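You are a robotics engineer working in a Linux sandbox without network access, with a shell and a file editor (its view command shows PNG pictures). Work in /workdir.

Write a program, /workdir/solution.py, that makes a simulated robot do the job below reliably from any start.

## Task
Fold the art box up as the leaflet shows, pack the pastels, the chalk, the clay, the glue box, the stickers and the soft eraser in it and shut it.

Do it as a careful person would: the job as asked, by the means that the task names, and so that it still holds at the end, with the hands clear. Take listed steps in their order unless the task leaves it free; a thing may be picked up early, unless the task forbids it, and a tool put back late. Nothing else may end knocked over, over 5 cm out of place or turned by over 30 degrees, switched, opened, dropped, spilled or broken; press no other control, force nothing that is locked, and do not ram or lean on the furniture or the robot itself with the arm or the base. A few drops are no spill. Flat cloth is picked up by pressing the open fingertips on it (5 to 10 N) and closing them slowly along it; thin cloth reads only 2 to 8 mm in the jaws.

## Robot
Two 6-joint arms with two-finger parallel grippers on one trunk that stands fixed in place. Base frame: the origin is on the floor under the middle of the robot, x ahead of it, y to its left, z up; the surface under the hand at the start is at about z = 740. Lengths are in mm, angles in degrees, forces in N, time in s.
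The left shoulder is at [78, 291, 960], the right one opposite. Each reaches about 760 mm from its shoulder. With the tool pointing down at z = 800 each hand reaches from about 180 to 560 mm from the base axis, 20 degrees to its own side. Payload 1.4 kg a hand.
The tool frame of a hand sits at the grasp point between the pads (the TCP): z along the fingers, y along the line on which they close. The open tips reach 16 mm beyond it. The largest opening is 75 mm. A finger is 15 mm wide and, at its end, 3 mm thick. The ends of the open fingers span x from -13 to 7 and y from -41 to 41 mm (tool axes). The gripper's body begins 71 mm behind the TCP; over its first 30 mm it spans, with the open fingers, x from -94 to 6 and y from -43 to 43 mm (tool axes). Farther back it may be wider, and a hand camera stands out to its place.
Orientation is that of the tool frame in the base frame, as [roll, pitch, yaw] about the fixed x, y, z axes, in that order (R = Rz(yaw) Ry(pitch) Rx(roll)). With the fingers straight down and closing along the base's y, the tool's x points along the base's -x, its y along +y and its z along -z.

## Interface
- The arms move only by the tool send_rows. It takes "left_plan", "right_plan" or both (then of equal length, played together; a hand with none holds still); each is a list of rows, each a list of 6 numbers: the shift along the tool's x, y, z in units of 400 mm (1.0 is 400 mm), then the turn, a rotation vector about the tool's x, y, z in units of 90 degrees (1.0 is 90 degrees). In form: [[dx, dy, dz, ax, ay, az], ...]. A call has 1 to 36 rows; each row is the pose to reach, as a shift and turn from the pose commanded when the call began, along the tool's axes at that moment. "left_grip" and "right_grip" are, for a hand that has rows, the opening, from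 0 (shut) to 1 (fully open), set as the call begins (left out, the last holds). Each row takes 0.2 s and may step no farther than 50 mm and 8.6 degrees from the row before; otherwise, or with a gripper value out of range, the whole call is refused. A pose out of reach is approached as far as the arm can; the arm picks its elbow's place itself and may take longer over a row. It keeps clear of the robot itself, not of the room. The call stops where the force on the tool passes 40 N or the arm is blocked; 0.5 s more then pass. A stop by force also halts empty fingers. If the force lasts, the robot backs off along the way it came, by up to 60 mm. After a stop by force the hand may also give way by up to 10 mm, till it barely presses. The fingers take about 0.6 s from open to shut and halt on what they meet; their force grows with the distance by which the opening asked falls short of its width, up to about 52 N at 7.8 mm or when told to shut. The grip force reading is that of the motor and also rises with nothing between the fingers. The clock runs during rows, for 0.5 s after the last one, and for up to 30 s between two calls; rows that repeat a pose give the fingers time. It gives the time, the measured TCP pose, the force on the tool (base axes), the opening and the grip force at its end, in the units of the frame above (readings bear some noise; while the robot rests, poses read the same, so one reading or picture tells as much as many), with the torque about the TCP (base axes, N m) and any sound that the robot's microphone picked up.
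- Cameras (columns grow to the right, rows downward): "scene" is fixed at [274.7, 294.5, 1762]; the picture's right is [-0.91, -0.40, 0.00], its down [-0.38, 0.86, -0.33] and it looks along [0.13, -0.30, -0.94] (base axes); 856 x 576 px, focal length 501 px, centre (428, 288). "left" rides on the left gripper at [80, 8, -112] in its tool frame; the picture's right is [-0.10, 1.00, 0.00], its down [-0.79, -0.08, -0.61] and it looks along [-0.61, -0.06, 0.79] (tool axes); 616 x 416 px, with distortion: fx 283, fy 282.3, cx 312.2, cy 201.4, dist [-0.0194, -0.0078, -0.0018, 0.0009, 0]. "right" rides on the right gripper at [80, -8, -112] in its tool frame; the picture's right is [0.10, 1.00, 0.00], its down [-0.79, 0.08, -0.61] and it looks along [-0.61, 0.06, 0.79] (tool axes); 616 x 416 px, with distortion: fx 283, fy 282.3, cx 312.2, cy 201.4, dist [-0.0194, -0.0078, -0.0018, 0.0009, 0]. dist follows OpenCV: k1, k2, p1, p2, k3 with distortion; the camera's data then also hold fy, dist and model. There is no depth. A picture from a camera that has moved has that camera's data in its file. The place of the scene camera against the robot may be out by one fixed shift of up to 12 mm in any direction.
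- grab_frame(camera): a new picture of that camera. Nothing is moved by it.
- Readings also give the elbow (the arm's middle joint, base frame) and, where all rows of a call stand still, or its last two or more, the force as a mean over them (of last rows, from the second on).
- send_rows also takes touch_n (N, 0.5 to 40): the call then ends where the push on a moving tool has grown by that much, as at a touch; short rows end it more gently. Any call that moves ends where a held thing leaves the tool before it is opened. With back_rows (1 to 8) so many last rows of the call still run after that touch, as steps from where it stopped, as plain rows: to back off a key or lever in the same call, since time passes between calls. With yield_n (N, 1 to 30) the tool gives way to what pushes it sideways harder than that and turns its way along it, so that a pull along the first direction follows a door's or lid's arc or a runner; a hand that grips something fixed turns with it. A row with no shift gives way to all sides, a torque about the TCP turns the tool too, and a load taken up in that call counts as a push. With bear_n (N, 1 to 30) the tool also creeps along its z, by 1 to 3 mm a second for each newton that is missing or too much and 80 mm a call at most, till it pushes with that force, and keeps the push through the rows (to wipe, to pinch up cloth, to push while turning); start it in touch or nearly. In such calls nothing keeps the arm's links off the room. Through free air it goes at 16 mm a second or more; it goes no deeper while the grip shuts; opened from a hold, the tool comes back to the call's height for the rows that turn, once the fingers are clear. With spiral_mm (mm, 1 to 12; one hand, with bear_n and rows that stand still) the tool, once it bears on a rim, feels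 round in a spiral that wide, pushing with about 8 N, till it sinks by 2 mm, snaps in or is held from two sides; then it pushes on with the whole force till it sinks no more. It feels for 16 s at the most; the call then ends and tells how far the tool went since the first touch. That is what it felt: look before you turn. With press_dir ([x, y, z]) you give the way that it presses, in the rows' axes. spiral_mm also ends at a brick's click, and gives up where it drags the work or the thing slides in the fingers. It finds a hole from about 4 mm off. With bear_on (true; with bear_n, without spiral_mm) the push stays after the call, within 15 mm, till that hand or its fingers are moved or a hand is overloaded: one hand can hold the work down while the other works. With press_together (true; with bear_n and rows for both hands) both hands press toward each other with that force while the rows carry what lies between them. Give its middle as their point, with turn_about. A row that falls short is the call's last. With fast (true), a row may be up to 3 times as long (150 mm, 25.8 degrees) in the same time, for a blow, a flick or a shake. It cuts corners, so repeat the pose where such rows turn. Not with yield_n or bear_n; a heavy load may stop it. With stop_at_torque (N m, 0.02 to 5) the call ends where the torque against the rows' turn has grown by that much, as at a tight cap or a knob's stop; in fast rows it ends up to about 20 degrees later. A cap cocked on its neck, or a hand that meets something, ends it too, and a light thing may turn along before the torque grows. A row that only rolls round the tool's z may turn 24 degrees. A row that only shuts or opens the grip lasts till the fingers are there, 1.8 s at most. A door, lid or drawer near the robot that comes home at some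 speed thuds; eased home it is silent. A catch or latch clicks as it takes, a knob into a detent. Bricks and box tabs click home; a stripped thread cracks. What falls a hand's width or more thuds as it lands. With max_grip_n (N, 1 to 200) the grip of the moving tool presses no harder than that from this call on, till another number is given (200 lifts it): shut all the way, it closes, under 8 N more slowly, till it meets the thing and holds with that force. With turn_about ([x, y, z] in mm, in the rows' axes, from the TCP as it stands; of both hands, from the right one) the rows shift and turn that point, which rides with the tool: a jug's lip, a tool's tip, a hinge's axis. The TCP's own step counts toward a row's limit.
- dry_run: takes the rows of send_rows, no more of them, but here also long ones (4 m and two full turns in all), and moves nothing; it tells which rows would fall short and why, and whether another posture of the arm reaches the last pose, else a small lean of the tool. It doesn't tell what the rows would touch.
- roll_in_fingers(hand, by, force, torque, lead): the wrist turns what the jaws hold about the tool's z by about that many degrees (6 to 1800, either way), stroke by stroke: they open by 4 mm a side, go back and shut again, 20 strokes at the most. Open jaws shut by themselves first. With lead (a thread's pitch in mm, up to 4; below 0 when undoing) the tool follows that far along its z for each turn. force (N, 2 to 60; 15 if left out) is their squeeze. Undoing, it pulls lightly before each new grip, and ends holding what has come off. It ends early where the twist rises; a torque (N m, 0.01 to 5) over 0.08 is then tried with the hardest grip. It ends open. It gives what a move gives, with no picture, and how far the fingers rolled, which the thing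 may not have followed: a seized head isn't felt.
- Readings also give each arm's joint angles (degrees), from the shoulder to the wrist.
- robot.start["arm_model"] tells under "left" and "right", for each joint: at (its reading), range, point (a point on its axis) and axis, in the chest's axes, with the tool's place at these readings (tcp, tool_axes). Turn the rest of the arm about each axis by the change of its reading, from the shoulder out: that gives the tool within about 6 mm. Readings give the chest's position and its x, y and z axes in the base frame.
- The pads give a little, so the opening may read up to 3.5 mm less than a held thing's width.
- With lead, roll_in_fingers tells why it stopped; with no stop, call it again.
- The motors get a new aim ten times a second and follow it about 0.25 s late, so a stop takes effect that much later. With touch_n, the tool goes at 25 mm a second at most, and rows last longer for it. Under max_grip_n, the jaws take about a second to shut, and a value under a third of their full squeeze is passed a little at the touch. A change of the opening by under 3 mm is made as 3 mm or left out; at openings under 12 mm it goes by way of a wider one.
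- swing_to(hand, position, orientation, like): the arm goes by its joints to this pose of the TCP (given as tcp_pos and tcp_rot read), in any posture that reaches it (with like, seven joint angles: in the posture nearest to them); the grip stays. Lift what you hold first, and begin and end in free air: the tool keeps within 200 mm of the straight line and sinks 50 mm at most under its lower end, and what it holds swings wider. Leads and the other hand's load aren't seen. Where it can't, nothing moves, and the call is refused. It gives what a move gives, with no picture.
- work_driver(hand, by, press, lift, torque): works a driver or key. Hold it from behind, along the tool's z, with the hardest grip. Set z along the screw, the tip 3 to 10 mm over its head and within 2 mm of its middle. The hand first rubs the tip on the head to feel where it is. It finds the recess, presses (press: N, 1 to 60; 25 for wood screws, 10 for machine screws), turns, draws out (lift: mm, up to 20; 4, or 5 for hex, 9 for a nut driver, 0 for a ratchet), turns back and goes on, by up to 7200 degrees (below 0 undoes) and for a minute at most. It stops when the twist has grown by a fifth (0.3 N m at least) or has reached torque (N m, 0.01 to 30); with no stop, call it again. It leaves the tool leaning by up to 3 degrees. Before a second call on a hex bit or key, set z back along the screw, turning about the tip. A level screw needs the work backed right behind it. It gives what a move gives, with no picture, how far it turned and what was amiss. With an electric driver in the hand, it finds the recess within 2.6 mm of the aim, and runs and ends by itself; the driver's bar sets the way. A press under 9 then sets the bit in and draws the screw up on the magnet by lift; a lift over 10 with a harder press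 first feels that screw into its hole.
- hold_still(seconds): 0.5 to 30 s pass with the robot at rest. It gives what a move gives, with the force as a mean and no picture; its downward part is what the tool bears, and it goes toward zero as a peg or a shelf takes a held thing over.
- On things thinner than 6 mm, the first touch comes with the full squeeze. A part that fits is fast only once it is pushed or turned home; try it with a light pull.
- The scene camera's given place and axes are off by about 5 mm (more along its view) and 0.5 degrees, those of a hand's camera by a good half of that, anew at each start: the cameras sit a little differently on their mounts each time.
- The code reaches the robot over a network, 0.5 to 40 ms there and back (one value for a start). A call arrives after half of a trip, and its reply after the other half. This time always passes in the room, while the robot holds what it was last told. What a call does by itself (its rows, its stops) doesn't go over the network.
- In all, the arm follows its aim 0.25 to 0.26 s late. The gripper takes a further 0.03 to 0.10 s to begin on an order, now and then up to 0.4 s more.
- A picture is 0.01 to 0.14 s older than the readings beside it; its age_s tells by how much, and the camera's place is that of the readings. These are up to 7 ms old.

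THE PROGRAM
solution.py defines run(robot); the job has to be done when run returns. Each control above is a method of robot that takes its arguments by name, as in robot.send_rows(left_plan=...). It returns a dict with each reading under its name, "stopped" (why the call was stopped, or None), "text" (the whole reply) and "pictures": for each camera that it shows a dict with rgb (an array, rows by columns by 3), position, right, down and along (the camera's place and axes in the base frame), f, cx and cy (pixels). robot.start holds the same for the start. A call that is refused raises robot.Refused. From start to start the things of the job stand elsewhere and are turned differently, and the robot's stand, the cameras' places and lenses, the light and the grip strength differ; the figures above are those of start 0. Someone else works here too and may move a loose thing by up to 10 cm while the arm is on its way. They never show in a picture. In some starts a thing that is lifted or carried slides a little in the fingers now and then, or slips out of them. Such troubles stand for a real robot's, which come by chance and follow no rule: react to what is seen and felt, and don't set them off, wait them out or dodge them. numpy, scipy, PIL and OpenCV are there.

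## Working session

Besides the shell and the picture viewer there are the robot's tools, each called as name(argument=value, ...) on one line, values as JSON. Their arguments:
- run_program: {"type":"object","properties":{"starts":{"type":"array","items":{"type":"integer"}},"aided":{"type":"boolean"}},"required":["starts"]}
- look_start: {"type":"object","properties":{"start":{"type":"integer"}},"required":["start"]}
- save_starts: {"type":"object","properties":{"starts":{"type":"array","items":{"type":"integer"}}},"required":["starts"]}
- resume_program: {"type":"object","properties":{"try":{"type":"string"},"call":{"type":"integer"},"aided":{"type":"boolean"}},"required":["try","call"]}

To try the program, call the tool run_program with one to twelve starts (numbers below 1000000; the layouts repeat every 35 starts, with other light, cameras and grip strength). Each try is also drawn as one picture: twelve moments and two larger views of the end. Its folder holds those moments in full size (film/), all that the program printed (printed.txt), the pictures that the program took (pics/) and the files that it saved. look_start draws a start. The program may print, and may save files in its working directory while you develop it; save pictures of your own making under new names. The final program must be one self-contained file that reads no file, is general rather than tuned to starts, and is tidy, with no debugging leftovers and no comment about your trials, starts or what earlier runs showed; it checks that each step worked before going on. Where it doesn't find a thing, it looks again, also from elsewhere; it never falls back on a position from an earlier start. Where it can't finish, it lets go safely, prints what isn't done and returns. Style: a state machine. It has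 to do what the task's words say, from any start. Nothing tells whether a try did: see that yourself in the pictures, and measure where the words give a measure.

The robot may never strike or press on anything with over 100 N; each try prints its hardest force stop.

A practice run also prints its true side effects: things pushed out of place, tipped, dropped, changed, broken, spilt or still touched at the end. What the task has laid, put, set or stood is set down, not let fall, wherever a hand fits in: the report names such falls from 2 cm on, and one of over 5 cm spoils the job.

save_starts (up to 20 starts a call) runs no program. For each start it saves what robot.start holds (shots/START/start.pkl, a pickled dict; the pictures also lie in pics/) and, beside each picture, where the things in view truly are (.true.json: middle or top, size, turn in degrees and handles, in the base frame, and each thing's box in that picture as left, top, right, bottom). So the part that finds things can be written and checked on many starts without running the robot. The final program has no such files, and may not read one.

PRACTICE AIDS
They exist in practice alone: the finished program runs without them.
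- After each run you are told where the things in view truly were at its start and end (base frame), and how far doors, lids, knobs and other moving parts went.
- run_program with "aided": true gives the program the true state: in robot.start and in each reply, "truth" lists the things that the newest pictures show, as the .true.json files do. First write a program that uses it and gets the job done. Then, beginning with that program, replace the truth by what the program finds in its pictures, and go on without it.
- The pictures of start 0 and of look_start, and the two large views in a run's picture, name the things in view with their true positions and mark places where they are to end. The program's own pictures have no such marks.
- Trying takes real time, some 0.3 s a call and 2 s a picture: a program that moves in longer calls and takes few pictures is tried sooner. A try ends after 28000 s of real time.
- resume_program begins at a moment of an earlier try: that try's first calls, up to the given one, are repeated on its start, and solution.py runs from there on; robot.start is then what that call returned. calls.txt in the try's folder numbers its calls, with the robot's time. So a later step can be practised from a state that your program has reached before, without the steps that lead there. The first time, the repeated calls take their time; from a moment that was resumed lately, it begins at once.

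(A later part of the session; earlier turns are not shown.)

```bash
cd /workdir; cat src/j_work.py
```

```text
# ---------------------------------------------------------------- working on the box

class Worker(Lookout):
    """Plans and does the single moves on the box."""
    hold = None  # the right hand's pose in the box's frame while it holds the front wall
    pressing = False  # whether the left hand holds the floor down
    locked = False  # whether the front wall is locked

    def follow(self, arm, path, opening=None, **options):
        """Moves through steps that are given in the box's frame."""
        self.go({arm: steps(path, self.box.floor)}, {} if opening is None else {arm: opening}, **options)

    def follow_both(self, left_path, right_path, openings=(), **options):
        self.go({self.left: steps(left_path, self.box.floor), self.right: steps(right_path, self.box.floor)}, openings, **options)

    def approach(self, arm, path, opening):
        self.travel(arm, self.box.floor @ steps(path)[0].pose, opening)

    def lift_off(self, arm, height=60):
        self.go({arm: [up(arm.pose, 5), up(arm.pose, height)]})

    def hold_down(self, arm, path, opening):
        self.approach(arm, path, opening)
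        self.follow(arm, path[1], wait=1)
        self.follow(arm, path[2:], stride=5, wait=1)

    def hook(self, arm, path):
        self.approach(arm, path, HOOK_OPENING)
        self.follow(arm, path[1], wait=1)
        self.follow(arm, path[2:4], stride=5, wait=1)
        self.follow(arm, path[4:6], stride=5, wait=1)
        self.follow(arm, path[6:], stride=8, turn=5)

    def settle(self, arm, T):
        """Goes to a pose close by and takes out what the arm's friction leaves it short by; gives the shift that this took."""
        self.go({arm: T}, stride=10, wait=1)
        miss = (T[:3, 3] - arm.pose[:3, 3]) * [1, 1, 0]
        if np.linalg.norm(miss) > 1.5:
            self.go({arm: pose(miss) @ T}, wait=1)
        return pose(miss)

    def drag(self, paths, checks=()):
        """Draws something along the table under the shut fingers of one hand or both.

        It ends early if at one of the steps in checks the fingers have come off.
        """
        for arm in filter(paths.get, (self.right, self.left)):
            self.travel(arm, paths[arm][0].pose, 0)
            paths[arm] = steps(paths[arm], self.settle(arm, paths[arm][1].pose))
        self.go({arm: path[2] for arm, path in paths.items()}, stride=5, wait=1)
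        [self.rep('poked', arm) for arm in paths]
        for first, last in zip((3, *checks), (*checks, None)):
            if all(arm.pose[2, 3] > arm.goal[2, 3] - 12 for arm in paths):
                self.go({arm: path[first:last] for arm, path in paths.items()}, stride=10, turn=3, wait=2)
                [self.rep('drawn', arm) for arm in paths]
        self.go({arm: [up(arm.pose, 3), up(arm.pose, 40)] for arm in paths}, stride=8)

    def drag_margin(self, arm, poses, force):
        """The margins of the commands that draw something through some poses, and of the joints as the hand is lifted off."""
        q = arm.pushing(arm.solve(poses)[0], pull_along(poses, force))
        return np.min([slack_of(q) + 4, arm.trunk_room(q) - 16, arm.solve(up(poses, 40))[1] + 4], 0)

    def best_pokes(self, arm, floors, rows):
        """The poses of a hand that stays on one spot of the flat card as far as it can while the box goes through some places."""
        def flat_under(spot):
            return any(abs(self.box[name][2, 2]) > 0.995 and outside(self.box.corners(name)[:, :2], app(self.box.floor, spot)) < -10
                       for name in NAMES)

        best = -np.inf, []
        for spot, stance in itertools.product(filter(flat_under, itertools.product((0, -65, 65), rows, [CARD / 2])), STANCES):
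            points = np.array([app(floor, spot) for floor in floors])
            poses = pokes(arm, points, *stance)
            margins = np.minimum(self.drag_margin(arm, poses, 12), self.table.depth(points) - 15)
            if margins[0] > 6:
                margins = np.min([margins] + [self.margin(arm, up(poses, height), 0, skip=['partner']) for height in (0, 40)], 0)
            count = (margins > 6).cumprod().sum()
            worth = 30 * count + margins[:count].min(initial=20) + (abs(spot[1]) - abs(spot[0])) / 12 - abs(stance[0]) / 4
            best = max(best, (worth, poses[:count]), key=lambda pair: pair[0])
        return best[1]

    def plan_drag(self, place):
        """The places through which the box can be drawn toward a place, and the hands' poses.

        The box lags behind the fingers, so they go farther than it is to. One hand alone cannot turn it.
        """
        here, front, back, lag = self.box.floor, (-115, -55), (113, 175, 230, 280), 0.8
        for goal, rows in ((place, {self.left: back, self.right: front}), (pose(place[:3, 3], here[:3, :3]), {self.right: front + (55,)})):
            travel = max(np.linalg.norm(app(goal, spot) - app(here, spot)) for spot in ([0, -115, 0], [0, 280, 0]))
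            parts = np.linspace(0, np.clip(230 / (travel + 1), 0.5, 1 / lag), 9)
            poses = {arm: self.best_pokes(arm, [blend(here, goal, part) for part in parts], rows[arm]) for arm in rows}
            count = min(map(len, poses.values())) if len(rows) > 1 else min(len(poses[self.right]), 4)
            if count > 2:
                return [blend(here, goal, lag * part) for part in parts[:count]], {arm: path[:count] for arm, path in poses.items()}
        raise NoWay('the hands cannot draw the box to its place')

    def drag_box(self, floors, poses, force):
        self.drag({arm: drag_path(path, force) for arm, path in poses.items()})
        self.box, self.pressing = self.box.but(floors[-1]), False
        self.look(2.5 * ON_TABLE)

    def hold_floor(self, place):
        """Holds the floor down with the left hand; a box that has strayed from its place is drawn back first."""
        if (gap(self.box.floor, place) > [35, 8]).any():
            self.lift_off(self.left, 70 * self.pressing)
            self.drag_box(*self.plan_drag(place), 10)
            self.rest(self.right)
        if not self.pressing:
            on_top = (opening for opening in (OPEN, 50, 25) if self.table.depth(app(self.box.floor, [-opening / 2 - 4, 84, 0])) > 28)
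            self.hold_down(self.left, FLOOR_PRESS, next(on_top, 0))
            self.pressing = True

    def hold_front(self):
        if self.hold is None:
            self.approach(self.right, up(FRONT_HOLD, 55), 28)
            self.follow(self.right, FRONT_HOLD, wait=1)
            self.grip(self.right, 0, max_grip_n=200)
            self.rep('front', self.right)
            if not 5 < self.right.opening < 14:
                raise Trouble('the front wall is not in the jaws')
            self.hold = FRONT_HOLD
        if self.pressing:
            self.lift_off(self.left, 70)
            self.pressing = False

    def release_front(self):
        if self.hold is not None:
            self.grip(self.right, 30)
            self.lift_off(self.right, 55)
            self.hold = None

    def room_for(self, box, fixed_only=False):
        """The least room round a box."""
        rim = rim_of(box)[::4]
        return min(block.room(rim, 0).min() for block in [TRUNK, self.table] + ([] if fixed_only else self.things()))

    def leeway(self, box):
        """What it is worth that a box leaves room round itself, and over each thing for a hand."""
        rim = rim_of(box)[::4]
        return min(self.room_for(box), 40) / 5 + sum(min(block.room(rim * [1, 1, 0] + [0, 0, block.pose[2, 3]], 0).min() - 60, 0) / 4 for block in self.things())

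    def places(self, wanted=None):
        """Where the box could be put, each place with its worth: the nearer to the wanted place or to where it is, the better.

        At a wanted place it is let go, so the table has to reach under its back wall, where the lid weighs on it.
        """
        here = self.box.floor
        if self.hold is None:
            shifts = itertools.product((0, 7, 14, 21), (0, -12, 12)) if self.pressing else [(0, 0)]
            return [(-5 * any(shift) - np.hypot(*shift) / 8, pose([*shift, 0]) @ here) for shift in shifts]
        grid = itertools.product(range(345, 521, 25), range(-180, 96, 25), range(-38, 46, 8))
        places = [T for T in itertools.starmap(on_table, grid) if self.table.depth(T[:3, 3]) > 70]
        if wanted is None:
            return [(0, here)] + [(-3 - gap(here, T) @ [0.02, 0.1], T) for T in places]
        return [(self.leeway(self.box.but(T)) - gap(wanted, T) @ [0.1, 0.25] + min(self.table.depth(app(T, [0, 100, 0])) - 35, 0), T)
                for T in [here] + places]

    def best_way(self, arm, ways, places=None):
        """The best of some ways to do a step: (worth, place for the box, way), or None."""
        partner, options, best = self.other(arm), [], None
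        costs, spots = map(np.array, zip(*places or [(0, self.box.floor)]))

        @functools.cache
        def free(k):
            boxes = (self.box.but(blend(self.box.floor, spots[k], part)) for part in (1, 0.7, 0.35))
            return k == 0 or min(self.room_for(box, fixed_only=self.pressing) for box in boxes) > 12

        for way in ways:
            if self.hold is not None and way.partner is None:
                way = way._replace(partner=[box.floor @ self.hold for box in way.states])
            slack = arm.solve(spots[:, None] @ poses_of(way.path))[1].min(1)
            if way.partner:
                slack = np.minimum(slack, partner.solve(spots[:, None] @ np.array(way.partner))[1].min(1))
            options += [(way.worth + costs[k], min(slack[k], 12), k, way) for k in np.flatnonzero(slack > 2)]
        options = (option for option in sorted(options, key=lambda option: -option[0] - option[1]) if free(option[2]))
        for worth, margin, k, way in itertools.islice(options, 1500):
            least = max(2, best[0] - worth) if best else 2
            if best and margin <= least:
                break
            postures = arm.solve(spots[k] @ poses_of(way.path))[0]
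            others = partner.solve(spots[k] @ np.array(way.partner))[0] if way.partner else [None] * len(postures)
            for box, q, opening, other in list(zip(way.states, postures, way.openings, others))[::-1]:
                box = box.but(spots[k] @ box.floor)
                margin = min(margin, self.room(arm, q, opening, box, other, PANELS))
                if other is not None and margin > least:
                    margin = min(margin, self.room(partner, other, 20, touching=PANELS, skip=[*PANELS, 'partner']))
                if self.hold is not None and margin > least:
                    margin = min(margin, self.room_for(box))
                if margin <= least:
                    break
            else:
                best = worth + margin, spots[k], way
        return best

    def choose(self, arm, ways, wanted=None):
        """Chooses one of some ways to do a step and a place for the box, and takes the box there."""
        best = self.best_way(arm, ways, self.places(wanted))
        if best is None:
            raise NoWay(f'the {arm.name} hand cannot reach its work')
        worth, place, way = best
        self.log('plan', round(worth), *[(place[:2, 3].round(), round(yaw_of(place)))] * int(gap(place, self.box.floor).max() > 0.1))
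        if gap(place, self.box.floor).max() > 0.1:
            self.nudge(place) if self.pressing else self.present(place)
        return way

    def nudge(self, place):
        """Slides the box a little way under the hand that holds it down."""
        shift = place[:3, 3] - self.box.floor[:3, 3]
        poses, force = [self.left.goal, pose(shift) @ self.left.goal], FLOOR_PRESS[-1].force
        self.go({self.left: drag_path(poses, 12)[2:]}, stride=5, wait=2)
        self.go({self.left: Step(poses[-1], force)}, stride=5, wait=1)
        self.box = self.box.but(place)
        self.look()

    def present(self, place):
        """Slides the box to a place by its front wall, its back raised off the table."""
        lift = 12 if self.box.angles['back'] < 15 else 3
        self.travel(self.left, pose([330, 380, 960], FRONT_GRIP))
        self.go({self.right: [floor @ self.hold for floor in (tilted(self.box.floor, lift), tilted(place, lift), place)]},
                turn=5, wait=1)
        self.box = self.box.but(place)
        self.look(back=(-5, 60))

    def slip_over(self, arm, grip):
        self.travel(arm, grip @ pose([0, 0, -FOLD_ENTRY]), FOLD_OPENING)
        self.go({arm: grip}, wait=1)

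    def fold(self, arm, panel, ways, dwell=0):
        """Grips a panel, takes the box through the states of one of the ways, and lets go.

        A crease that is folded right over is held there for dwell rows, so that it springs back less.
        """
        way = self.choose(arm, ways)
        grip = inv(way.states[1][panel]) @ way.path[1].pose
        states = [box.but(self.box.floor @ box.floor) for box in way.states[1:-1]]
        if gap(states[0].floor, self.box.floor)[1] > 5:
            self.go({self.right: states[0].floor @ self.hold}, turn=4, wait=1)
            self.box = self.box.but(states[0].floor)
            self.look(IN_HAND, back=(-20, 10))

        def both(states):
            paths = {arm: [box[panel] @ grip for box in states]}
            return paths if self.hold is None else {**paths, self.right: [box.floor @ self.hold for box in states]}

        self.slip_over(arm, self.box[panel] @ grip)
        self.go(both(states[:1]), {arm: 0}, wait=3, max_grip_n=200)
        self.rep('grip', arm)
        if arm.opening < 1:
            raise Trouble(f'the {panel.replace("_", " ")} is not in the jaws')
        self.go(both(states[1:13]), wait=1 + dwell * (states[12].angles[panel] > 135))
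        self.rep('bent', arm)
        self.go(both(states[13:]), wait=1)
        self.box = states[-1]
        self.grip(arm, 12, 2)
        self.grip(arm, 25, 1)
        self.go({arm: arm.goal @ pose([0, 0, -FOLD_ENTRY])})

    def sweep(self, arm, way):
        self.approach(arm, way.path, way.openings[0])
        self.follow(arm, way.path[1], wait=1)
        for opening, stage in itertools.groupby(zip(way.openings[2:], way.path[2:]), key=lambda pair: pair[0]):
            self.follow(arm, [step for _, step in stage], opening, stride=10, wait=0 if opening else 2, max_grip_n=200)
            self.rep(f'swept {opening}', arm)


# ---------------------------------------------------------------- moving things

GRIP_FORCE, DRAW_FORCE, OVER_WALLS = 12, 9, 62
Load = namedtuple('Load', 'name pose size')  # what a hand carries, with its pose in the tool frame


class Mover(Worker):
    """Picks things up and sets them down."""

    def thing_margin(self, arm, poses, opening, name):
        """The margins of a hand that works on a thing while the other one rests."""
        partner = self.other(arm)
        return self.margin(arm, poses, opening, other=partner.solve(REST[partner.side])[0], touching=['floor'], skip=[name])

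    def plan_move(self, name, targets, block=None):
        """The best arm, grasp and target (worth, pose) for moving a thing; None if there is none."""
        if not targets:
            return None
        block, best = block or self.blocks[name], (-np.inf, None)
        choices, (worths, goals) = grasps(block.size), map(np.array, zip(*targets))
        for arm in (self.left, self.right):
            def margins(poses, openings, height):
                return np.minimum(np.min([self.thing_margin(arm, up(poses, h), openings, name) for h in (0, height / 2, height)], 0), 8)

            picks = margins(block.pose @ np.array([g.pose for g in choices]), [min(g.width + 26, OPEN) for g in choices], 40)
            for grasp, margin in sorted(zip(choices, picks), key=lambda pair: -pair[0].worth - pair[1]):
                if margin > 2 and grasp.worth + margin + worths.max() + 8 > best[0]:
                    puts = margins(goals @ grasp.held, grasp.width + 8, OVER_WALLS)
                    scores = np.where(puts > 0, grasp.worth + margin + worths + puts, -np.inf)
                    best = max(best, (scores.max(), (arm, grasp, goals[scores.argmax()])), key=lambda pair: pair[0])
        return best[1]

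    def slides(self, name):
        """The free ways (worth, shifts, arm) along which one of the arms might draw a thing over the table."""
        others = [other.room for key, other in self.blocks.items() if key != name] + [functools.partial(self.box.room, skip=['floor'])]
        outline = self.blocks[name].outline()
        crowding = min([room(outline, 0).min() for room in others] + [self.table.depth(outline).min() - 10])
        for turn, length in itertools.product(range(0, 360, 15), (25, 60, 100, 140, 180)):
            shifts = np.linspace(0, length, 7)[:, None] * Rz(turn)[:, 0]
            swept = outline + shifts[1:, None]
            rooms = np.min([room(swept, 0) for room in others] + [self.table.depth(swept) - 10], (0, 2))
            steady = min(*handle_on(self.blocks[name], shifts[-1])[1], 12)
            for arm in (self.left, self.right):
                awkward = stretch(arm, swept[-1].mean(0)) / 12 + max(stretch(arm, outline.mean(0)) - 250, 0) / 6
                if rooms.min() > min(10, crowding - 1):
                    yield min(rooms[-1], 40) / 3 + min(rooms.min(), 25) / 3 + 1.5 * steady - awkward - length / 50, shifts, arm

    def plan_draw(self, name, targets, tries):
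        """The best way (arm, where the thing ends, the hand's poses) to draw a thing toward where it can be picked up, or None.

        The more tries there have been, the more it is left to chance, so that one that failed is not made over again.
        """
        block, fallback, random = self.blocks[name], None, np.random.default_rng(tries)

        def awkward(block):
            return min(stretch(arm, block.pose[:3, 3]) for arm in (self.left, self.right))

        def strain(stance):
            return np.abs(stance) @ [0.17, 0.03, 0.03] + 8 * (abs(stance[0]) > 45)

        @functools.cache
        def stances(arm):
            toward = unit((arm.kin.base - block.pose[:3, 3]) * [1, 1, 0])
            points = np.outer((-12, 0, 12), toward) + up(block.pose, block.size[2] / 2)[:3, 3]
            margins = self.thing_margin(arm, np.array([pokes(arm, points, *stance) for stance in ALL_STANCES]), 0, name).max(1)
            worths = {stance: min(margin, 20) - strain(stance) for stance, margin in zip(ALL_STANCES, margins) if margin > 0}
            return sorted(worths, key=worths.get)[-25:]

        def ways(arm, shifts):
            toward = unit((arm.kin.base - block.pose[:3, 3]) * [1, 1, 0]) @ block.pose[:3, :2]
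            middle, spare = handle_on(block, shifts[-1])
            offsets = [np.clip(part * toward, np.minimum(11 - spare, 0), np.maximum(spare - 11, 0)) for part in (0, 30, -30)]
            for offset, stance in itertools.product(offsets, stances(arm)):
                poses = pokes(arm, app(block.pose, [*middle + offset, block.size[2] / 2]) + shifts, *stance)
                margin = arm.solve(poses)[1].min() > 3 and min(self.drag_margin(arm, poses, DRAW_FORCE).min(), 15)
                margin = margin > 3 and min(self.thing_margin(arm, poses, 0, name).min(), margin)
                if margin > 3:
                    yield margin - strain(stance) - np.linalg.norm(offset) / 4, poses

        for _, shifts, arm in sorted(self.slides(name), key=lambda slide: random.normal(0, 0.7 * tries) - slide[0])[:60]:
            _, poses = max(ways(arm, shifts), key=lambda way: way[0], default=(0, None))
            end = Block(pose(shifts[-1]) @ block.pose, block.size)
            if poses is not None and self.plan_move(name, targets, end):
                return arm, end, poses
            if poses is not None and awkward(end) < awkward(block) - 35:
                fallback = fallback or (arm, end, poses)
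        return fallback

    def hover(self, arm, T, opening):
        """Goes to where the hand's camera sees what lies at a grasp, and takes pictures."""
        poses = np.array([T @ pose([0, 0, -back]) for back in range(120, 39, -20)])
        margins = np.minimum(self.margin(arm, poses, opening), 8)
        if margins.max() < 0:
            return []
        self.travel(arm, poses[margins.argmax()], opening)
        return [self.see(arm.camera), self.see(self.scene)]

    def still_there(self, arm, name, T):
        """Looks at a thing from over a pose, and tells whether it lies as it was thought to."""
        before = self.blocks[name]
        self.rest(self.other(arm))
        self.find_again(name, self.hover(arm, T, OPEN))
        block = self.blocks[name] = self.blocks[name].aligned(before)
        self.log('  pick', name, arm.side, gap(block.pose, before.pose))
        return block.size == before.size and (gap(block.pose, before.pose) < [8, 8]).all()

    def draw(self, name, arm, end, poses):
        before = self.blocks[name]
        if self.still_there(arm, name, poses[0]):
            self.drag({arm: drag_path(pose(self.blocks[name].pose[:3, 3] - before.pose[:3, 3]) @ poses, DRAW_FORCE)}, checks=(4, 6))
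            self.blocks[name] = end
            self.find_again(name, self.hover(arm, poses[-1], OPEN))
            self.log('  drawn', name, gap(self.blocks[name].aligned(end).pose, end.pose))

    def grasp(self, name, arm, grasp):
        """Tries to pick a thing up, and tells whether it is in the hand."""
        if not self.still_there(arm, name, self.blocks[name].pose @ grasp.pose):
            return False
        T = self.blocks[name].pose @ grasp.pose
        self.travel(arm, up(T, 32), min(grasp.width + 26, OPEN))
        self.settle(arm, T)
        self.rep('at ' + name, arm)
        if arm.pose[2, 3] < T[2, 3] + 7:
            self.grip(arm, 0, 6, max_grip_n=GRIP_FORCE)
        if abs(arm.opening - grasp.width + 1.5) < 5:
            arm.load = Load(name, inv(grasp.held), self.blocks.pop(name).size)
        else:
            self.grip(arm, min(grasp.width + 26, OPEN))
        self.go({arm: [up(T, 15), up(T, 40)]}, stride=10)
        self.rep('lifted', arm)
        return arm.load is not None

    def riders(self, name):
        """The things that lie on a thing."""
        block = self.blocks[name]
        return [key for key, other in self.blocks.items() if key in THINGS and other.bottom() > block.bottom() + 6
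                and block.room(other.outline() * [1, 1, 0] + [0, 0, block.top()], 0).min() < 1]

    def pick(self, name, targets):
        """Picks a thing up, after freeing it and drawing it nearer if need be. Gives the arm, the grasp and the target, or None."""
        for rider in self.riders(name):
            self.park(rider, [self.box])
        for tries in range(8):
            plan = self.plan_move(name, targets)
            if plan is None:
                plan = self.plan_draw(name, targets, tries)
                if plan is None:
                    return None
                self.log('draw', name, self.blocks[name].pose[:2, 3].round(), plan[1].pose[:2, 3].round())
                self.draw(name, *plan)
            elif self.grasp(name, *plan[:2]):
                return plan
        raise Trouble(f'the {name} does not come into the hand')

    def move_thing(self, name, targets):
        """Takes a thing to one of the targets and looks where it lies; False if there is no way to."""
        plan = self.pick(name, targets)
        if plan is None:
            return False
        arm, grasp, target = plan
        T, size = target @ grasp.held, arm.load.size
        self.travel(arm, up(T, OVER_WALLS))
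        self.settle(arm, up(T, 12))
        self.go({arm: Step(pose((T[:3, 3] - arm.pose[:3, 3]) * [0.5, 0.5, 0]) @ T, (0, 0, -2))}, stride=4, wait=1)
        self.rep('put', arm)
        self.grip(arm, grasp.width + 8)
        arm.load, self.blocks[name] = None, Block(target, size)
        self.go({arm: [up(T, 20), up(T, OVER_WALLS)]}, stride=12)
        self.find_again(name, looks=1)
        self.log('  put', name, gap(self.blocks[name].aligned(Block(target, size)).pose, target))
        return True

    def free_spots(self, name, boxes):
        """The best places (worth, pose) for a thing, clear of the box in these states: on the table, or else on another thing."""
        block, found = self.blocks[name], []
        radius, height = np.hypot(*block.size[:2]) / 2, block.size[2] / 2
        spots = np.array(list(itertools.product(range(130, 631, 20), range(-700, 701, 20), [TABLE + height])))
        room = np.min([other.room(spots, radius + 25 * (key == 'table')) for key, other in self.blocks.items() if key != name]
                      + [box.room(spots, radius + 10) for box in boxes] + [self.table.depth(spots) - radius + 5], 0)
        for arm in (self.left, self.right):
            worth = np.minimum(room, 40) / 4 - np.maximum(stretch(arm, spots), 70) / 10 - np.linalg.norm(spots - block.pose[:3, 3], axis=1) / 60
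            worth[room <= 20] = -np.inf
            found += [(worth[k], pose(spots[k], Rz(yaw))) for k in np.argsort(-worth)[:25] if room[k] > 20 for yaw in range(0, 360, 90)]
        for key, base in self.blocks.items():
            if key in THINGS and key != name and base.size[1] >= 30 and base.bottom() < TABLE + 2 and not self.riders(key):
                T = base.pose @ pose([0, 0, base.size[2] / 2 + height])
                if min(box.room(Block(T, block.size).outline() * [1, 1, 0] + [0, 0, TABLE], 0).min() for box in boxes) > 25:
                    found += [(-18 - gap(T, block.pose)[0] / 60, T @ pose(R=Rz(yaw))) for yaw in (0, 180)]
        return found

    def park(self, name, boxes):
        if not self.move_thing(name, self.free_spots(name, boxes)):
            raise Trouble(f'the {name} cannot be moved to a better place')

    def let_go(self, arm):
        """Frees a hand after trouble: what it carries is set down where it is, and it backs away."""
        load, arm.load = arm.load, None
        if load is not None:
            T = arm.pose @ load.pose
            self.blocks[load.name] = Block(pose([*T[:2, 3], TABLE + load.size[2] / 2], Rz(yaw_of(T))), load.size)
            if arm.opening > 20 and 'left the tool' not in str(self.reply['stopped']):
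                with contextlib.suppress(Trouble):
                    self.go({arm: up(arm.pose, self.blocks[load.name].pose[2, 3] - T[2, 3])}, touch_n=6)
        with contextlib.suppress(Trouble):
            self.go({arm: arm.pose}, {arm: min(arm.opening + 20, OPEN)}, wait=3, max_grip_n=200)
        if arm.pose[2, 3] < TABLE + 130:
            ways = np.array([up(arm.pose @ pose([0, 0, -back]), 60 - back) for back in (60, 40, 20, 0)])
            ways = steps(list(ways[np.argsort(-np.minimum(self.margin(arm, ways, arm.opening, touching=()), 10), kind='stable')]))
            try:
                self.go({arm: ways[0]}, stride=12)
            except Trouble:
                for way in ways:
                    with contextlib.suppress(Trouble, self.robot.Refused):
                        self.anchor(arm, arm.command_for(way))
                        break
        return load
```

```bash
cd /workdir; cat src/k_job.py
```

```text
# ---------------------------------------------------------------- the job

WORK_PLACE, PACKING_PLACE = on_table(408, -50, -20), on_table(380, -20, 10)  # where both arms reach best
NEARLY = np.array([30, 7])  # how near the blank has to be drawn to a place

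# what each thing is to lie on, or where it is to lie in the box (x, y, yaw)
PACKING = {'pastels': (-35, 30, 0), 'chalk': 'pastels', 'clay': (-35, -35, 0), 'glue box': (49, 0, 90),
           'stickers': 'glue box', 'soft eraser': 'clay'}

SIDES = dict(near=(0, 110), far=(0, 110))
FRONT_EARS = dict(far_front_ear=(-60, 120), near_front_ear=(-60, 120))
BACK_EARS = dict(near_back_ear=(-60, 120), far_back_ear=(-60, 120))
FRONT = dict(front=(0, 95), top=(0, 90), inner=(0, 100))
LID = dict(back=(0, 92), lid=(0, 95), flap=(-10, 110), near_wing=(0, 110), far_wing=(0, 110))

# For each state: how often it may be entered, the state to go on with after trouble in it, the creases that
# have to be measured again then, and what is left undone if the job ends in it.
State = namedtuple('State', 'patience fallback creases undone')
UNFOLDED, UNSHUT = 'the box is not folded up, nothing is packed and it is not shut', 'the box is not shut'
STATES = {
    'survey': State(4, 'survey', {}, UNFOLDED),
    'plan_work': State(5, 'plan_work', {}, UNFOLDED),
    'drag_blank': State(14, 'plan_work', {}, UNFOLDED),
    'hook_side': State(5, 'drag_blank', SIDES, UNFOLDED),
    'carry_blank': State(5, 'drag_blank', SIDES, UNFOLDED),
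    'raise_sides': State(10, 'raise_sides', SIDES, UNFOLDED),
    'front_ears': State(16, 'front_ears', FRONT_EARS, UNFOLDED),
    'raise_front': State(6, 'front_ears', {'front': (0, 80), **FRONT_EARS}, UNFOLDED),
    'roll_front': State(4, 'roll_front', FRONT, UNFOLDED),
    'lock_front': State(4, 'roll_front', FRONT, UNFOLDED),
    'back_ears': State(10, 'back_ears', BACK_EARS, UNFOLDED),
    'raise_lid': State(4, 'raise_lid', LID, UNFOLDED),
    'fold_wings': State(20, 'fold_wings', LID, UNFOLDED),
    'fold_flap': State(8, 'fold_flap', LID, UNFOLDED),
    'set_box': State(6, 'set_box', LID, UNSHUT),
    'pack': State(24, 'pack', {}, UNSHUT),
    'lower_lid': State(4, 'fold_wings', LID, UNSHUT),
    'tuck_flap': State(4, 'check_lid', LID, UNSHUT),
    'press_lid': State(4, 'check_lid', LID, UNSHUT),
    'check_lid': State(8, 'fold_wings', LID, UNSHUT),
    'recover': State(20, None, {}, None),
}


class Job(Mover):
    """The job as a state machine: each state is a method that gives the name of the next."""
    stops = None  # the places to which the blank is still to be drawn; it is hooked at the last
    place = along = None  # where the tray is made, and where its front wall is hooked
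    filled = False  # whether all things are packed
    closing = None  # the left hand's path for shutting the lid

    def __init__(self, robot):
        super().__init__(robot)
        self.visits, self.working = Counter(), 'survey'

    def step(self, state):
        """Runs a state and gives the next one, or None at the end."""
        self.visits[state] += 1
        self.working = self.working if state == 'recover' else state
        if self.visits[state] > STATES[state].patience:
            return self.give_up()
        try:
            return getattr(self, state)()
        except (Trouble, self.robot.Refused) as trouble:
            print(f'{state}: {trouble}')
            return 'recover'

    def free_hands(self):
        self.hold, self.pressing = None, False
        loads = [self.let_go(arm) for arm in (self.right, self.left)]
        for arm in (self.right, self.left, self.right):
            with contextlib.suppress(NoWay):
                self.rest(arm)
        return [load.name for load in loads if load]

    def recover(self):
        """Frees the hands after trouble and looks how things stand."""
        state, dropped = STATES[self.working], self.free_hands()
        if self.working == 'survey':
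            self.reset(1)
            return 'survey'
        try:
            self.look(2.5 * ON_TABLE, **state.creases)
        except Lost:
            self.seek_box()
            self.look(2.5 * ON_TABLE, **state.creases)
        if state.creases:
            self.inspect(self.left if self.locked else self.right, **state.creases)
        for name in dropped:
            self.find_again(name, looks=2)
        return state.fallback

    def give_up(self):
        with contextlib.suppress(Trouble, self.robot.Refused):
            self.free_hands()
        print(f'Not done: {STATES[self.working].undone}.')
        if STATES[self.working].undone == UNSHUT and self.unpacked():
            print(f'Not packed: {", ".join(self.unpacked())}.')

    def in_the_way(self, floors, margin=14):
        """The things that the box would meet in these places."""
        rim = rim_of(placed(self.box))[::3]
        rim = np.vstack([app(floor, rim) for floor in floors])
        return [name for name in THINGS if name in self.blocks and self.blocks[name].room(rim, 0).min() < margin]

    def passing(self, stops):
        """The places through which the blank passes on its way by some stops."""
        return [blend(a, b, part) for a, b in zip([self.box.floor] + stops, stops) for part in np.linspace(0, 1, 7)[1:]]

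    def can_drag(self, stops):
        there = copy.copy(self)
        with contextlib.suppress(NoWay):
            for stop in stops:
                for _ in range(3):
                    if (gap(there.box.floor, stop) > NEARLY).any():
                        there.box = there.box.but(there.plan_drag(stop)[0][-1])
            return (gap(there.box.floor, stops[-1]) <= NEARLY).all()
        return False

    def plan_stops(self, start):
        """The stops on the blank's way to where it is hooked, with a detour if that spares moving a thing."""
        here, rim = self.box.floor, rim_of(placed(self.box))[::3]
        detours = [pose(blend(here, start, 0.5)[:3, 3] + [x, y, 0], blend(here, start, turn)[:3, :3])
                   for x, y in itertools.product(range(-100, 101, 25), range(-120, 121, 40)) for turn in (0.25, 0.5, 0.75, 1)]
        detours = [T for T in detours if self.table.depth(app(T, [0, 50, 0])) > 50 and self.table.room(app(T, rim), 0).min() > 10]

        def cost(stops):
            met = [self.blocks[name] for margin in (5, 22) for name in self.in_the_way(self.passing(stops), margin)]
            bother = sum(60 + min(stretch(arm, block.pose[:3, 3]) for arm in (self.left, self.right)) for block in met)
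            return bother + sum(120 + gap(a, b) @ [1, 3] for a, b in zip([here] + stops, stops))

        routes = sorted([[start]] + [[T, start] for T in detours], key=cost)
        return next((stops for stops in routes[:8] if len(stops) == 1 or self.can_drag(stops)), [start])

    def work_places(self, along):
        """The places for making the tray, with the front wall hooked there: (worth, place, things in the way, along)."""
        table, choices = self.table, tray_ways(along)
        places = np.array([on_table(*p) for p in itertools.product(range(370, 476, 15), range(-194, 63, 16), range(-40, 1, 5))])
        slack = self.left.solve(places[:, None] @ np.array(carry_path(np.eye(4), np.eye(4))))[1].min(1)
        for ways in choices:
            places, slack = places[slack > 2], slack[slack > 2]
            slack = np.minimum(slack, np.max([self.right.solve(places[:, None] @ poses_of(way.path))[1].min(1) for way in ways], 0))
        rim = rim_of(placed(self.box))[::3]
        for place, worth in zip(places[slack > 2], np.minimum(slack[slack > 2], 7)):
            dragged = np.vstack([app(blend(self.box.floor, place, part), rim) for part in (0.25, 0.5, 0.75, 1)])
            room = min(table.room(dragged[-len(rim):], -10).min(),
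                       table.depth(app(place, [(-10, -87, 0), (-10, 87, 0), (along - 20, -215, 0)])).min())
            overhang = max(-table.depth(app(place, [(-101, -87, 0), (-101, 87, 0)])).min(), 0)
            if room > 12:
                rooms = {name: block.room(dragged, 0).min() for name, block in self.blocks.items() if name in THINGS}
                crowded = {name for name in rooms if rooms[name] < 22}.union(self.cramping(place, along))
                room = min([room, 36] + [rooms[name] for name in rooms if name not in crowded])
                tight = max(270 - app(place, [-101, -87, 0])[0], 0) + max(45 - table.depth(app(place, [0, 84, 0])), 0) / 2
                worth += room / 6 - overhang / 10 - tight / 2 - along / 30 - gap(place, WORK_PLACE) @ [0.04, 0.2] - 4 * len(crowded)
                yield worth, place, crowded, along

    def cramping(self, place, along):
        """The things that would be in the right hand's way as it makes the tray at a place."""
        low = low_sweep(along)
        return [name for name in THINGS if name in self.blocks and self.blocks[name].room(app(place, low[:, :3]), low[:, 3]).min() < 14]

    def plan_work(self):
        """Chooses where the blank is to be hooked and where the tray is to be made, and clears that place."""
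        for arm in (self.left, self.right):
            self.rest(arm)
            self.grip(arm, OPEN)
        places = sorted((option for along in FRONT_HOOKS for option in self.work_places(along)), key=lambda option: -option[0])
        for worth, self.place, crowded, self.along in places[:120]:
            cleared = copy.copy(self)
            cleared.box = self.box.but(self.place)
            cleared.blocks = {name: block for name, block in self.blocks.items() if name not in crowded}
            if all(cleared.best_way(self.right, ways) for ways in tray_ways(self.along)[::-1]):
                starts = [(shift, pose(shift * self.table.pose[:3, 0]) @ self.place) for shift in range(-36, 49, 12)]
                ease, start = max(((cleared.hooking(start, 23) - abs(shift) / 8, start) for shift, start in starts), key=lambda pair: pair[0])
                if ease > -np.inf:
                    self.stops = self.plan_stops(start)
                    names = [name for name in THINGS if name in self.in_the_way(self.passing(self.stops), 22) + self.cramping(self.place, self.along)]
                    self.log('work', round(worth, 1), self.place[:2, 3], round(yaw_of(self.place)), [(*T[:2, 3].round().astype(int).tolist(), round(yaw_of(T))) for T in self.stops], crowded, names, self.along)
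                    self.clear_away(names)
                    return 'drag_blank'
        raise Trouble('there is no room to fold the box')

    def clear_away(self, names, floors=()):
        """Puts things aside, out of the box's way through these places and to its work place."""
        floors = [self.box.floor, *floors, *self.passing(self.stops), self.place, self.place @ pose([0, -70, 0])]
        boxes = [self.box.but(floor) for floor in floors]
        while names:
            name, *names = sorted(names, key=lambda name: not self.plan_move(name, self.free_spots(name, boxes)))
            self.park(name, boxes)

    def off_edge(self, point, margin):
        """Whether a fingertip that hooks card at a point comes down well on the table or else well beside it."""
        return abs(self.table.depth(point) - 5) > margin

    def hooking(self, floor, margin):
        """How easily the hands can take the blank up where its floor is and carry it to the work place; -inf if not at all."""
        there = copy.copy(self)
        there.box = self.box.but(floor)
        if (self.off_edge(app(floor, SIDE_EDGE[:3, 3]), margin) and there.room_for(there.box) > -8
                and there.margin(self.left, carry_path(floor, self.place), 20, skip=[*PANELS, 'partner']).min() > 2):
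            return (there.best_way(self.right, far_press_ways()) or [-np.inf])[0]
        return -np.inf

    def creased(self):
        """Whether both sides stand far enough off the table for a finger to raise them."""
        return self.box.angles['far'] > 8 and self.box.angles['near'] > 40

    def drag_blank(self):
        """Draws the flat blank to where it is to be hooked."""
        for arm in (self.left, self.right):
            self.rest(arm)
        self.look(2.5 * ON_TABLE)
        if self.creased():
            return 'raise_sides'
        if (gap(self.box.floor, self.stops[-1]) < NEARLY).all() and self.hooking(self.box.floor, 11) > -np.inf:
            self.stops = self.stops[-1:]
            return 'hook_side'
        if len(self.stops) > 1 and (gap(self.box.floor, self.stops[0]) < NEARLY).all():
            self.stops.pop(0)
        floors, poses = self.plan_drag(self.stops[0])
        self.log('drag', len(floors), len(poses), floors[-1][:2, 3].round(), round(yaw_of(floors[-1])))
        if self.in_the_way(floors[1:], 5):
            self.clear_away(self.in_the_way(floors[1:], 5), floors)
        else:
            self.drag_box(floors, poses, min(7 + self.visits['drag_blank'], 12))
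        return 'drag_blank'

    def hook_side(self):
        """The right hand holds the far side down; the left takes the near side and turns the blank up, which creases both."""
        left, right = self.left, self.right
        self.hold_down(right, self.choose(right, far_press_ways()).path, 0)
        if self.box.angles['near'] < 50:
            self.hook(left, SIDE_HOOK)
            self.go({left: left.pose @ CENTRING}, {left: 0}, stride=5, wait=4, max_grip_n=200)
        else:
            self.slip_over(left, self.box['near'] @ SIDE_GRIP)
            self.grip(left, 0, max_grip_n=200)
            self.follow(left, [Box(about_far(turn), {'near': angle})['near'] @ SIDE_GRIP for turn, angle in ((10, 48), (23, 26))], stride=10)
        self.rep('side', left)
        if left.opening < 1:
            raise Trouble('the near side is not in the jaws')
        grip = inv(self.box.floor) @ left.pose
        self.follow(left, [turned_up(grip, turn) for turn in (7, 14, 21, 27)], wait=1)
        self.follow(left, [turned_up(grip, turn) for turn in (21, 14, 9)])
        self.lift_off(right, 30)
        flat = self.box.but(far=22, near=25)
        self.box = flat.but(flat.floor @ about_far(30))
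        self.rest(right)
        self.box = flat
        return 'carry_blank'

    def carry_blank(self):
        """Sets the blank down in its place and folds the near side over."""
        left, ends = self.left, (self.box.floor, self.place @ pose([-9, 0, 0]))
        path = carry_path(*ends)
        self.go({left: path[0]})
        self.go({left: path[1:5] + [up(path[5], 20)]}, turn=5)
        self.go({left: path[5]}, stride=4, wait=1)
        self.rep('landed', left)
        path = carry_path(*ends, np.clip(left.pose[2, 3] - path[5][2, 3] - 4, 0, 15))
        self.go({left: path[6:9]}, wait=1)
        self.go({left: path[9:-1]}, wait=1)
        self.grip(left, 30, 4)
        self.box = self.box.but(self.place, near=60, far=18)
        self.go({left: path[-1]})
        self.approach(left, FLOOR_PRESS, OPEN)
        self.inspect(self.right, 2.5 * ON_TABLE, near=(30, 90), far=(0, 40))
        return 'raise_sides' if self.creased() else 'drag_blank'

    def raise_sides(self):
        self.hold_floor(self.place)
        side = next((side for side in ('far', 'near') if self.box.angles[side] < 80), None)
        if side is None:
            return 'front_ears'
        way, back = side_push_paths(self.box, side)
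        self.approach(self.right, way, 40)
        self.follow(self.right, way[1], wait=1)
        self.follow(self.right, way[2:], stride=8, wait=2)
        self.follow(self.right, back, stride=8)
        self.box = self.box.but(**{side: 89, side + '_front_ear': -38, side + '_back_ear': -38})
        self.inspect(self.right, **{side: (20, 110), side + '_front_ear': (-60, 10)})
        return 'raise_sides'

    def front_ears(self):
        self.hold_floor(self.place)
        ear = next((ear for ear in ('far_front_ear', 'near_front_ear') if self.box.angles[ear] < 72), None)
        if ear is None:
            return 'raise_front'
        self.fold(self.right, ear, ear_ways(self.box, ear), dwell=30)
        self.inspect(self.right, **{ear: (-40, 120)})
        return 'front_ears'

    def raise_front(self):
        self.hold_floor(self.place)
        paths = [front_hook_path(along) for along in sorted((-30, *FRONT_HOOKS), key=lambda along: abs(along - self.along))
                 if self.off_edge(app(self.box.floor, [along - 5, -203, 0]), 12)]
        paths = [path for path in paths if self.margin(self.right, self.box.floor @ poses_of(path), HOOK_OPENING).min() > 0]
        path = paths[(self.visits['raise_front'] - 1) % len(paths)] if paths else front_hook_path(self.along)
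        self.hook(self.right, path)
        self.follow(self.right, [pose(shift) @ path[-1].pose for shift in ([0, -25, 0], [0, -50, 40])], stride=10)
        self.box = self.box.but(front=44)
        self.inspect(self.right, front=(0, 80))
        return 'roll_front' if self.box.angles['front'] > 25 else 'raise_front'

    def roll_front(self):
        self.hold_floor(self.place)
        right, paths = self.right, roll_paths(self.box)
        self.approach(right, paths[0][0], 60)
        self.follow(right, paths[0][0][1])
        self.follow(right, paths[0][0][2:], stride=10)
        for path, opening in paths[1:]:
            self.follow(right, path, opening, stride=8)
        return 'lock_front'

    def lock_front(self):
        """Squeezes the inner wall upright, so that its tabs find their slots, and presses them home."""
        right, self.heard = self.right, ''
        self.follow(right, [clamp_step(29, -13, 3, -78), clamp_step(29, -5, 3, -81)], 0, turn=2, wait=2, max_grip_n=200)
        self.follow(right, clamp_step(29), 0, turn=3, wait=4, max_grip_n=6)
        self.follow(right, clamp_step(36, 0, 14), stride=6, wait=1)
        self.rep('slid', right)
        y = app(inv(self.box.floor) @ right.pose, TIP)[1] + 1
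        self.follow(right, [clamp_step(30, y=y - 1), clamp_step(-12, y=y)], 16, wait=1, max_grip_n=200)
        self.follow(right, clamp_step(-10, y=y), 0, wait=3)
        self.follow(right, [clamp_step(-2, 0, force, y) for force in (4, 25)], stride=8, wait=2)
        self.rep('pressed', right)
        self.follow(right, [clamp_step(-2, y=y), clamp_step(-50, y=y)])
        self.box = self.box.but(front=90, top=85, inner=95, near=90, far=90, near_front_ear=90, far_front_ear=90)
        if 'click' not in self.heard:
            raise Trouble('the tabs have not clicked home')
        self.locked = True
        return 'back_ears'

    def back_ears(self):
        self.hold_front()
        ear = next((ear for ear in ('near_back_ear', 'far_back_ear') if self.box.angles[ear] < 75), None)
        if ear is None:
            return 'raise_lid'
        self.sweep(self.left, self.choose(self.left, sweep_ways(self.box, ear)))
        self.box = self.box.but(**{ear: 92})
        self.inspect(self.left, **{ear: (-40, 120)})
        return 'back_ears'

    def raise_lid(self):
        self.hold_front()
        box = placed(self.box).but(back=0)
        courses = [(-abs(flap) / 10, course(box.but(tilted(box.floor, 14), back=-3), dict(back=92, flap=flap), dict(back=30, flap=0), box.floor))
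                   for flap in (0, -10, 10)]
        self.fold(self.left, 'flap', [fold_way('flap', grip, *c) for grip in FLAP_GRIPS for c in courses])
        self.inspect(self.left, back=(0, 60))
        return 'fold_wings' if self.box.angles['back'] > 15 else 'raise_lid'

    def fold_wings(self):
        self.hold_front()
        wing = next((wing for wing in ('near_wing', 'far_wing') if self.box.angles[wing] < 81), None)
        if wing is None:
            return 'fold_flap'
        box, way = placed(self.box), 1 if wing == 'far_wing' else -1
        grips = [pinch(36, 48 * way, slant * way, camera) for slant in (45, 60, 80) for camera in (1, -1)]
        courses = [(end / 10 - 6 * (end < 157) - abs(last - 40) / 10,
                    course(box, {'back': last, 'flap': -12 * (end > 150), wing: end}, {'back': 30, 'flap': 0, wing: let_go_at(end)}))
                   for last in (25, 47, 70) for end in ((157, 110, 90) if box.angles[wing] < 40 else (157, 152))]
        self.fold(self.left, wing, [fold_way(wing, grip, *c) for grip in grips for c in courses], dwell=30)
        self.inspect(self.left, back=(5, 60), **{wing: (0, 110)})
        return 'fold_wings'

    def fold_flap(self):
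        self.hold_front()
        courses = [((end - 150) / 3 + last / 10, course(placed(self.box), dict(back=last, flap=end), dict(back=30, flap=let_go_at(end))))
                   for end in (150, 140, 130, 120) for last in (10, 20, 35)]
        self.fold(self.left, 'flap', [fold_way('flap', grip, *c) for grip in FLAP_GRIPS for c in courses])
        self.inspect(self.left, back=(5, 60), flap=(0, 110))
        return 'set_box' if self.box.angles['flap'] > 55 else 'fold_flap'

    def set_box(self):
        """Slides the box to where both hands reach into it and it can be shut."""
        if self.filled:
            return 'lower_lid'
        self.hold_front()
        self.choose(self.left, closing_ways(self.box), PACKING_PLACE)
        return 'pack'

    def slots(self, name):
        """The places (worth, pose) in the box for a thing: its own, or if that is taken any that is free."""
        block, slot, floor = self.blocks[name], PACKING[name], self.box.floor @ pose([0, 0, CARD / 2])
        others = {key: other for key, other in self.blocks.items() if key != name and key in THINGS}
        tops = {key: other.pose @ pose([0, 0, other.size[2] / 2]) for key, other in others.items()
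                if self.packed(key) and lies_flat(other, self.things(but=key))}
        own = [tops[slot]] if slot in tops else [] if slot in THINGS else [floor @ pose([*slot[:2], 0], Rz(slot[2]))]
        spare = [floor @ pose([x, y, 0], Rz(yaw)) for x, y, yaw in itertools.product(range(-70, 71, 10), range(-50, 61, 10), (0, 90))]
        for bases, clearance in ((own, 3), ([*tops.values(), *spare], 12), ([*tops.values(), *spare], 3)):
            laid = [Block(base @ pose([0, 0, block.size[2] / 2]), block.size) for base in bases]
            free = [spot.pose for spot in laid if self.inside(spot) and all(
                other.room(spot.outline(), 0).min() > (3 if other.top() < spot.bottom() + 2 else clearance) for other in others.values())]
            if free:
                break
        return [(0, T @ pose(R=Rz(yaw))) for T in free[::len(free) // 30 + 1] for yaw in range(0, 360, 90 if name == 'stickers' else 180)]

    def inside(self, block):
        """Whether a thing lies in the box, under its rim and clear of where the wings and the flap go."""
        corners = app(inv(self.box.floor), block.corners())
        return ((corners > [-94, -74, -5]) & (corners < [94, 87, 49])).all()

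    def packed(self, name):
        """Whether a thing is in the box; one that lies aslant has to be well down in it."""
        block = self.blocks.get(name)
        return block is not None and self.inside(block) and (lies_flat(block, self.things(but=name)) or block.top() < TABLE + 36)

    def unpacked(self):
        return [] if self.filled else [name for name in PACKING if not self.packed(name)]

    def pack(self):
        """Packs one thing: if there is one, one that can be picked up as it lies."""
        self.release_front()
        self.look()
        for name in THINGS.keys() - self.blocks.keys():
            with contextlib.suppress(Trouble):
                self.find_again(name)
        names = [name for name in self.unpacked() if name in self.blocks]
        if not self.unpacked():
            self.filled, self.blocks = True, {'table': self.table}
            return 'lower_lid'
        if not names:
            return self.give_up()
        options = [(name, self.slots(name)) for name in names if PACKING[name] not in names]
        for name, slots in sorted(options, key=lambda option: not self.plan_move(*option)):
            if self.move_thing(name, slots):
                return 'pack'
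        self.park(names[self.visits['pack'] % len(names)], [self.box])
        return 'pack'

    def lower_lid(self):
        """Pushes the lid over till its wings are in the box and its flap lies on the right hand's inner finger."""
        left, right, raised = self.left, self.right, 2 + len(LID_RAISING)
        self.rest(left)
        self.hold_front()
        self.closing = path = self.choose(left, closing_ways(self.box)).path
        self.approach(left, path, 0)
        self.follow(left, path[1], wait=1)
        self.follow(left, path[2:raised], stride=12, wait=20)
        self.grip(right, HORN_OPENING)
        self.hold, horn = None, horn_step(HORN_LEANS[0], 8, 1.5, 5)
        self.follow(right, [clamp_step(12), horn_step(HORN_LEANS[0], 6), horn], stride=8, wait=1)
        self.follow_both(path[raised:raised + len(LID_LOWERING)], horn, stride=8, wait=1)
        self.box = self.box.but(back=90, lid=62)
        self.look(back=(60, 92), lid=(20, 95))
        if self.box.angles['lid'] < 54:
            raise Trouble('the lid does not come down')
        return 'tuck_flap'

    def tuck_flap(self):
        """Stands the shoehorn up, so that the flap slides down it into the box as the lid is pushed on."""
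        self.follow(self.right, [horn_step(lean) for lean in HORN_LEANS], turn=4, wait=1)
        self.follow(self.left, self.closing[-1 - len(LID_TUCKING):-1], stride=5, wait=2)
        self.box = self.box.but(lid=82, flap=100)
        self.look(lid=(45, 95))
        self.rep('tucked', self.left)
        if self.box.angles['lid'] < 74:
            raise Trouble('the flap does not go in')
        return 'press_lid'

    def press_lid(self):
        """Draws the shoehorn out and presses the lid home."""
        left, (far, steep) = self.left, HORN_LEANS
        T, out = inv(self.box.floor) @ left.pose, horn_step(far).pose
        home = up(T, 55 - app(T, TIP)[2])
        self.follow_both(Step(up(T, -8), (0, 0, -7)), [horn_step((far + steep) / 2), out, out @ pose([0, 0, -35])],
                         {self.right: HORN_OPENING + 5}, stride=8, turn=6)
        self.rep('out', left)
        self.follow(left, Step(home, (0, 0, -9)), stride=6, wait=25)
        self.rep('pressed', left)
        self.box = self.box.but(lid=90, flap=90)
        self.follow(left, [home, up(home, 15)], stride=3)
        self.lift_off(left)
        return 'check_lid'

    def check_lid(self):
        """Looks whether the lid stays shut with the hands clear, and presses it again if it stands ajar."""
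        self.inspect(self.right, back=(60, 92), lid=(20, 100))
        for arm in (self.right, self.left):
            self.rest(arm)
        ajar = 180 - self.box.angles['back'] - self.box.angles['lid']
        if ajar < 4:
            print('The box is folded up, packed and shut.')
            return None
        if ajar > 17:
            raise Trouble('the lid has come open')
        T = up(lid_step(self.box, 0, 90, 90, 130, 2, 20, 0).pose, -1)
        self.hold_down(self.left, [Step(up(T, 75)), Step(up(T, 45)), Step(T), Step(T, 12 * DOWN)], 0)
        self.follow(self.left, Step(T, 12 * DOWN), wait=25)
        self.follow(self.left, [T, up(T, 15), up(T, 60)], stride=3)
        return 'check_lid'


def run(robot):
    job, state = Job(robot), 'survey'
    while state:
        state = job.step(state)
```

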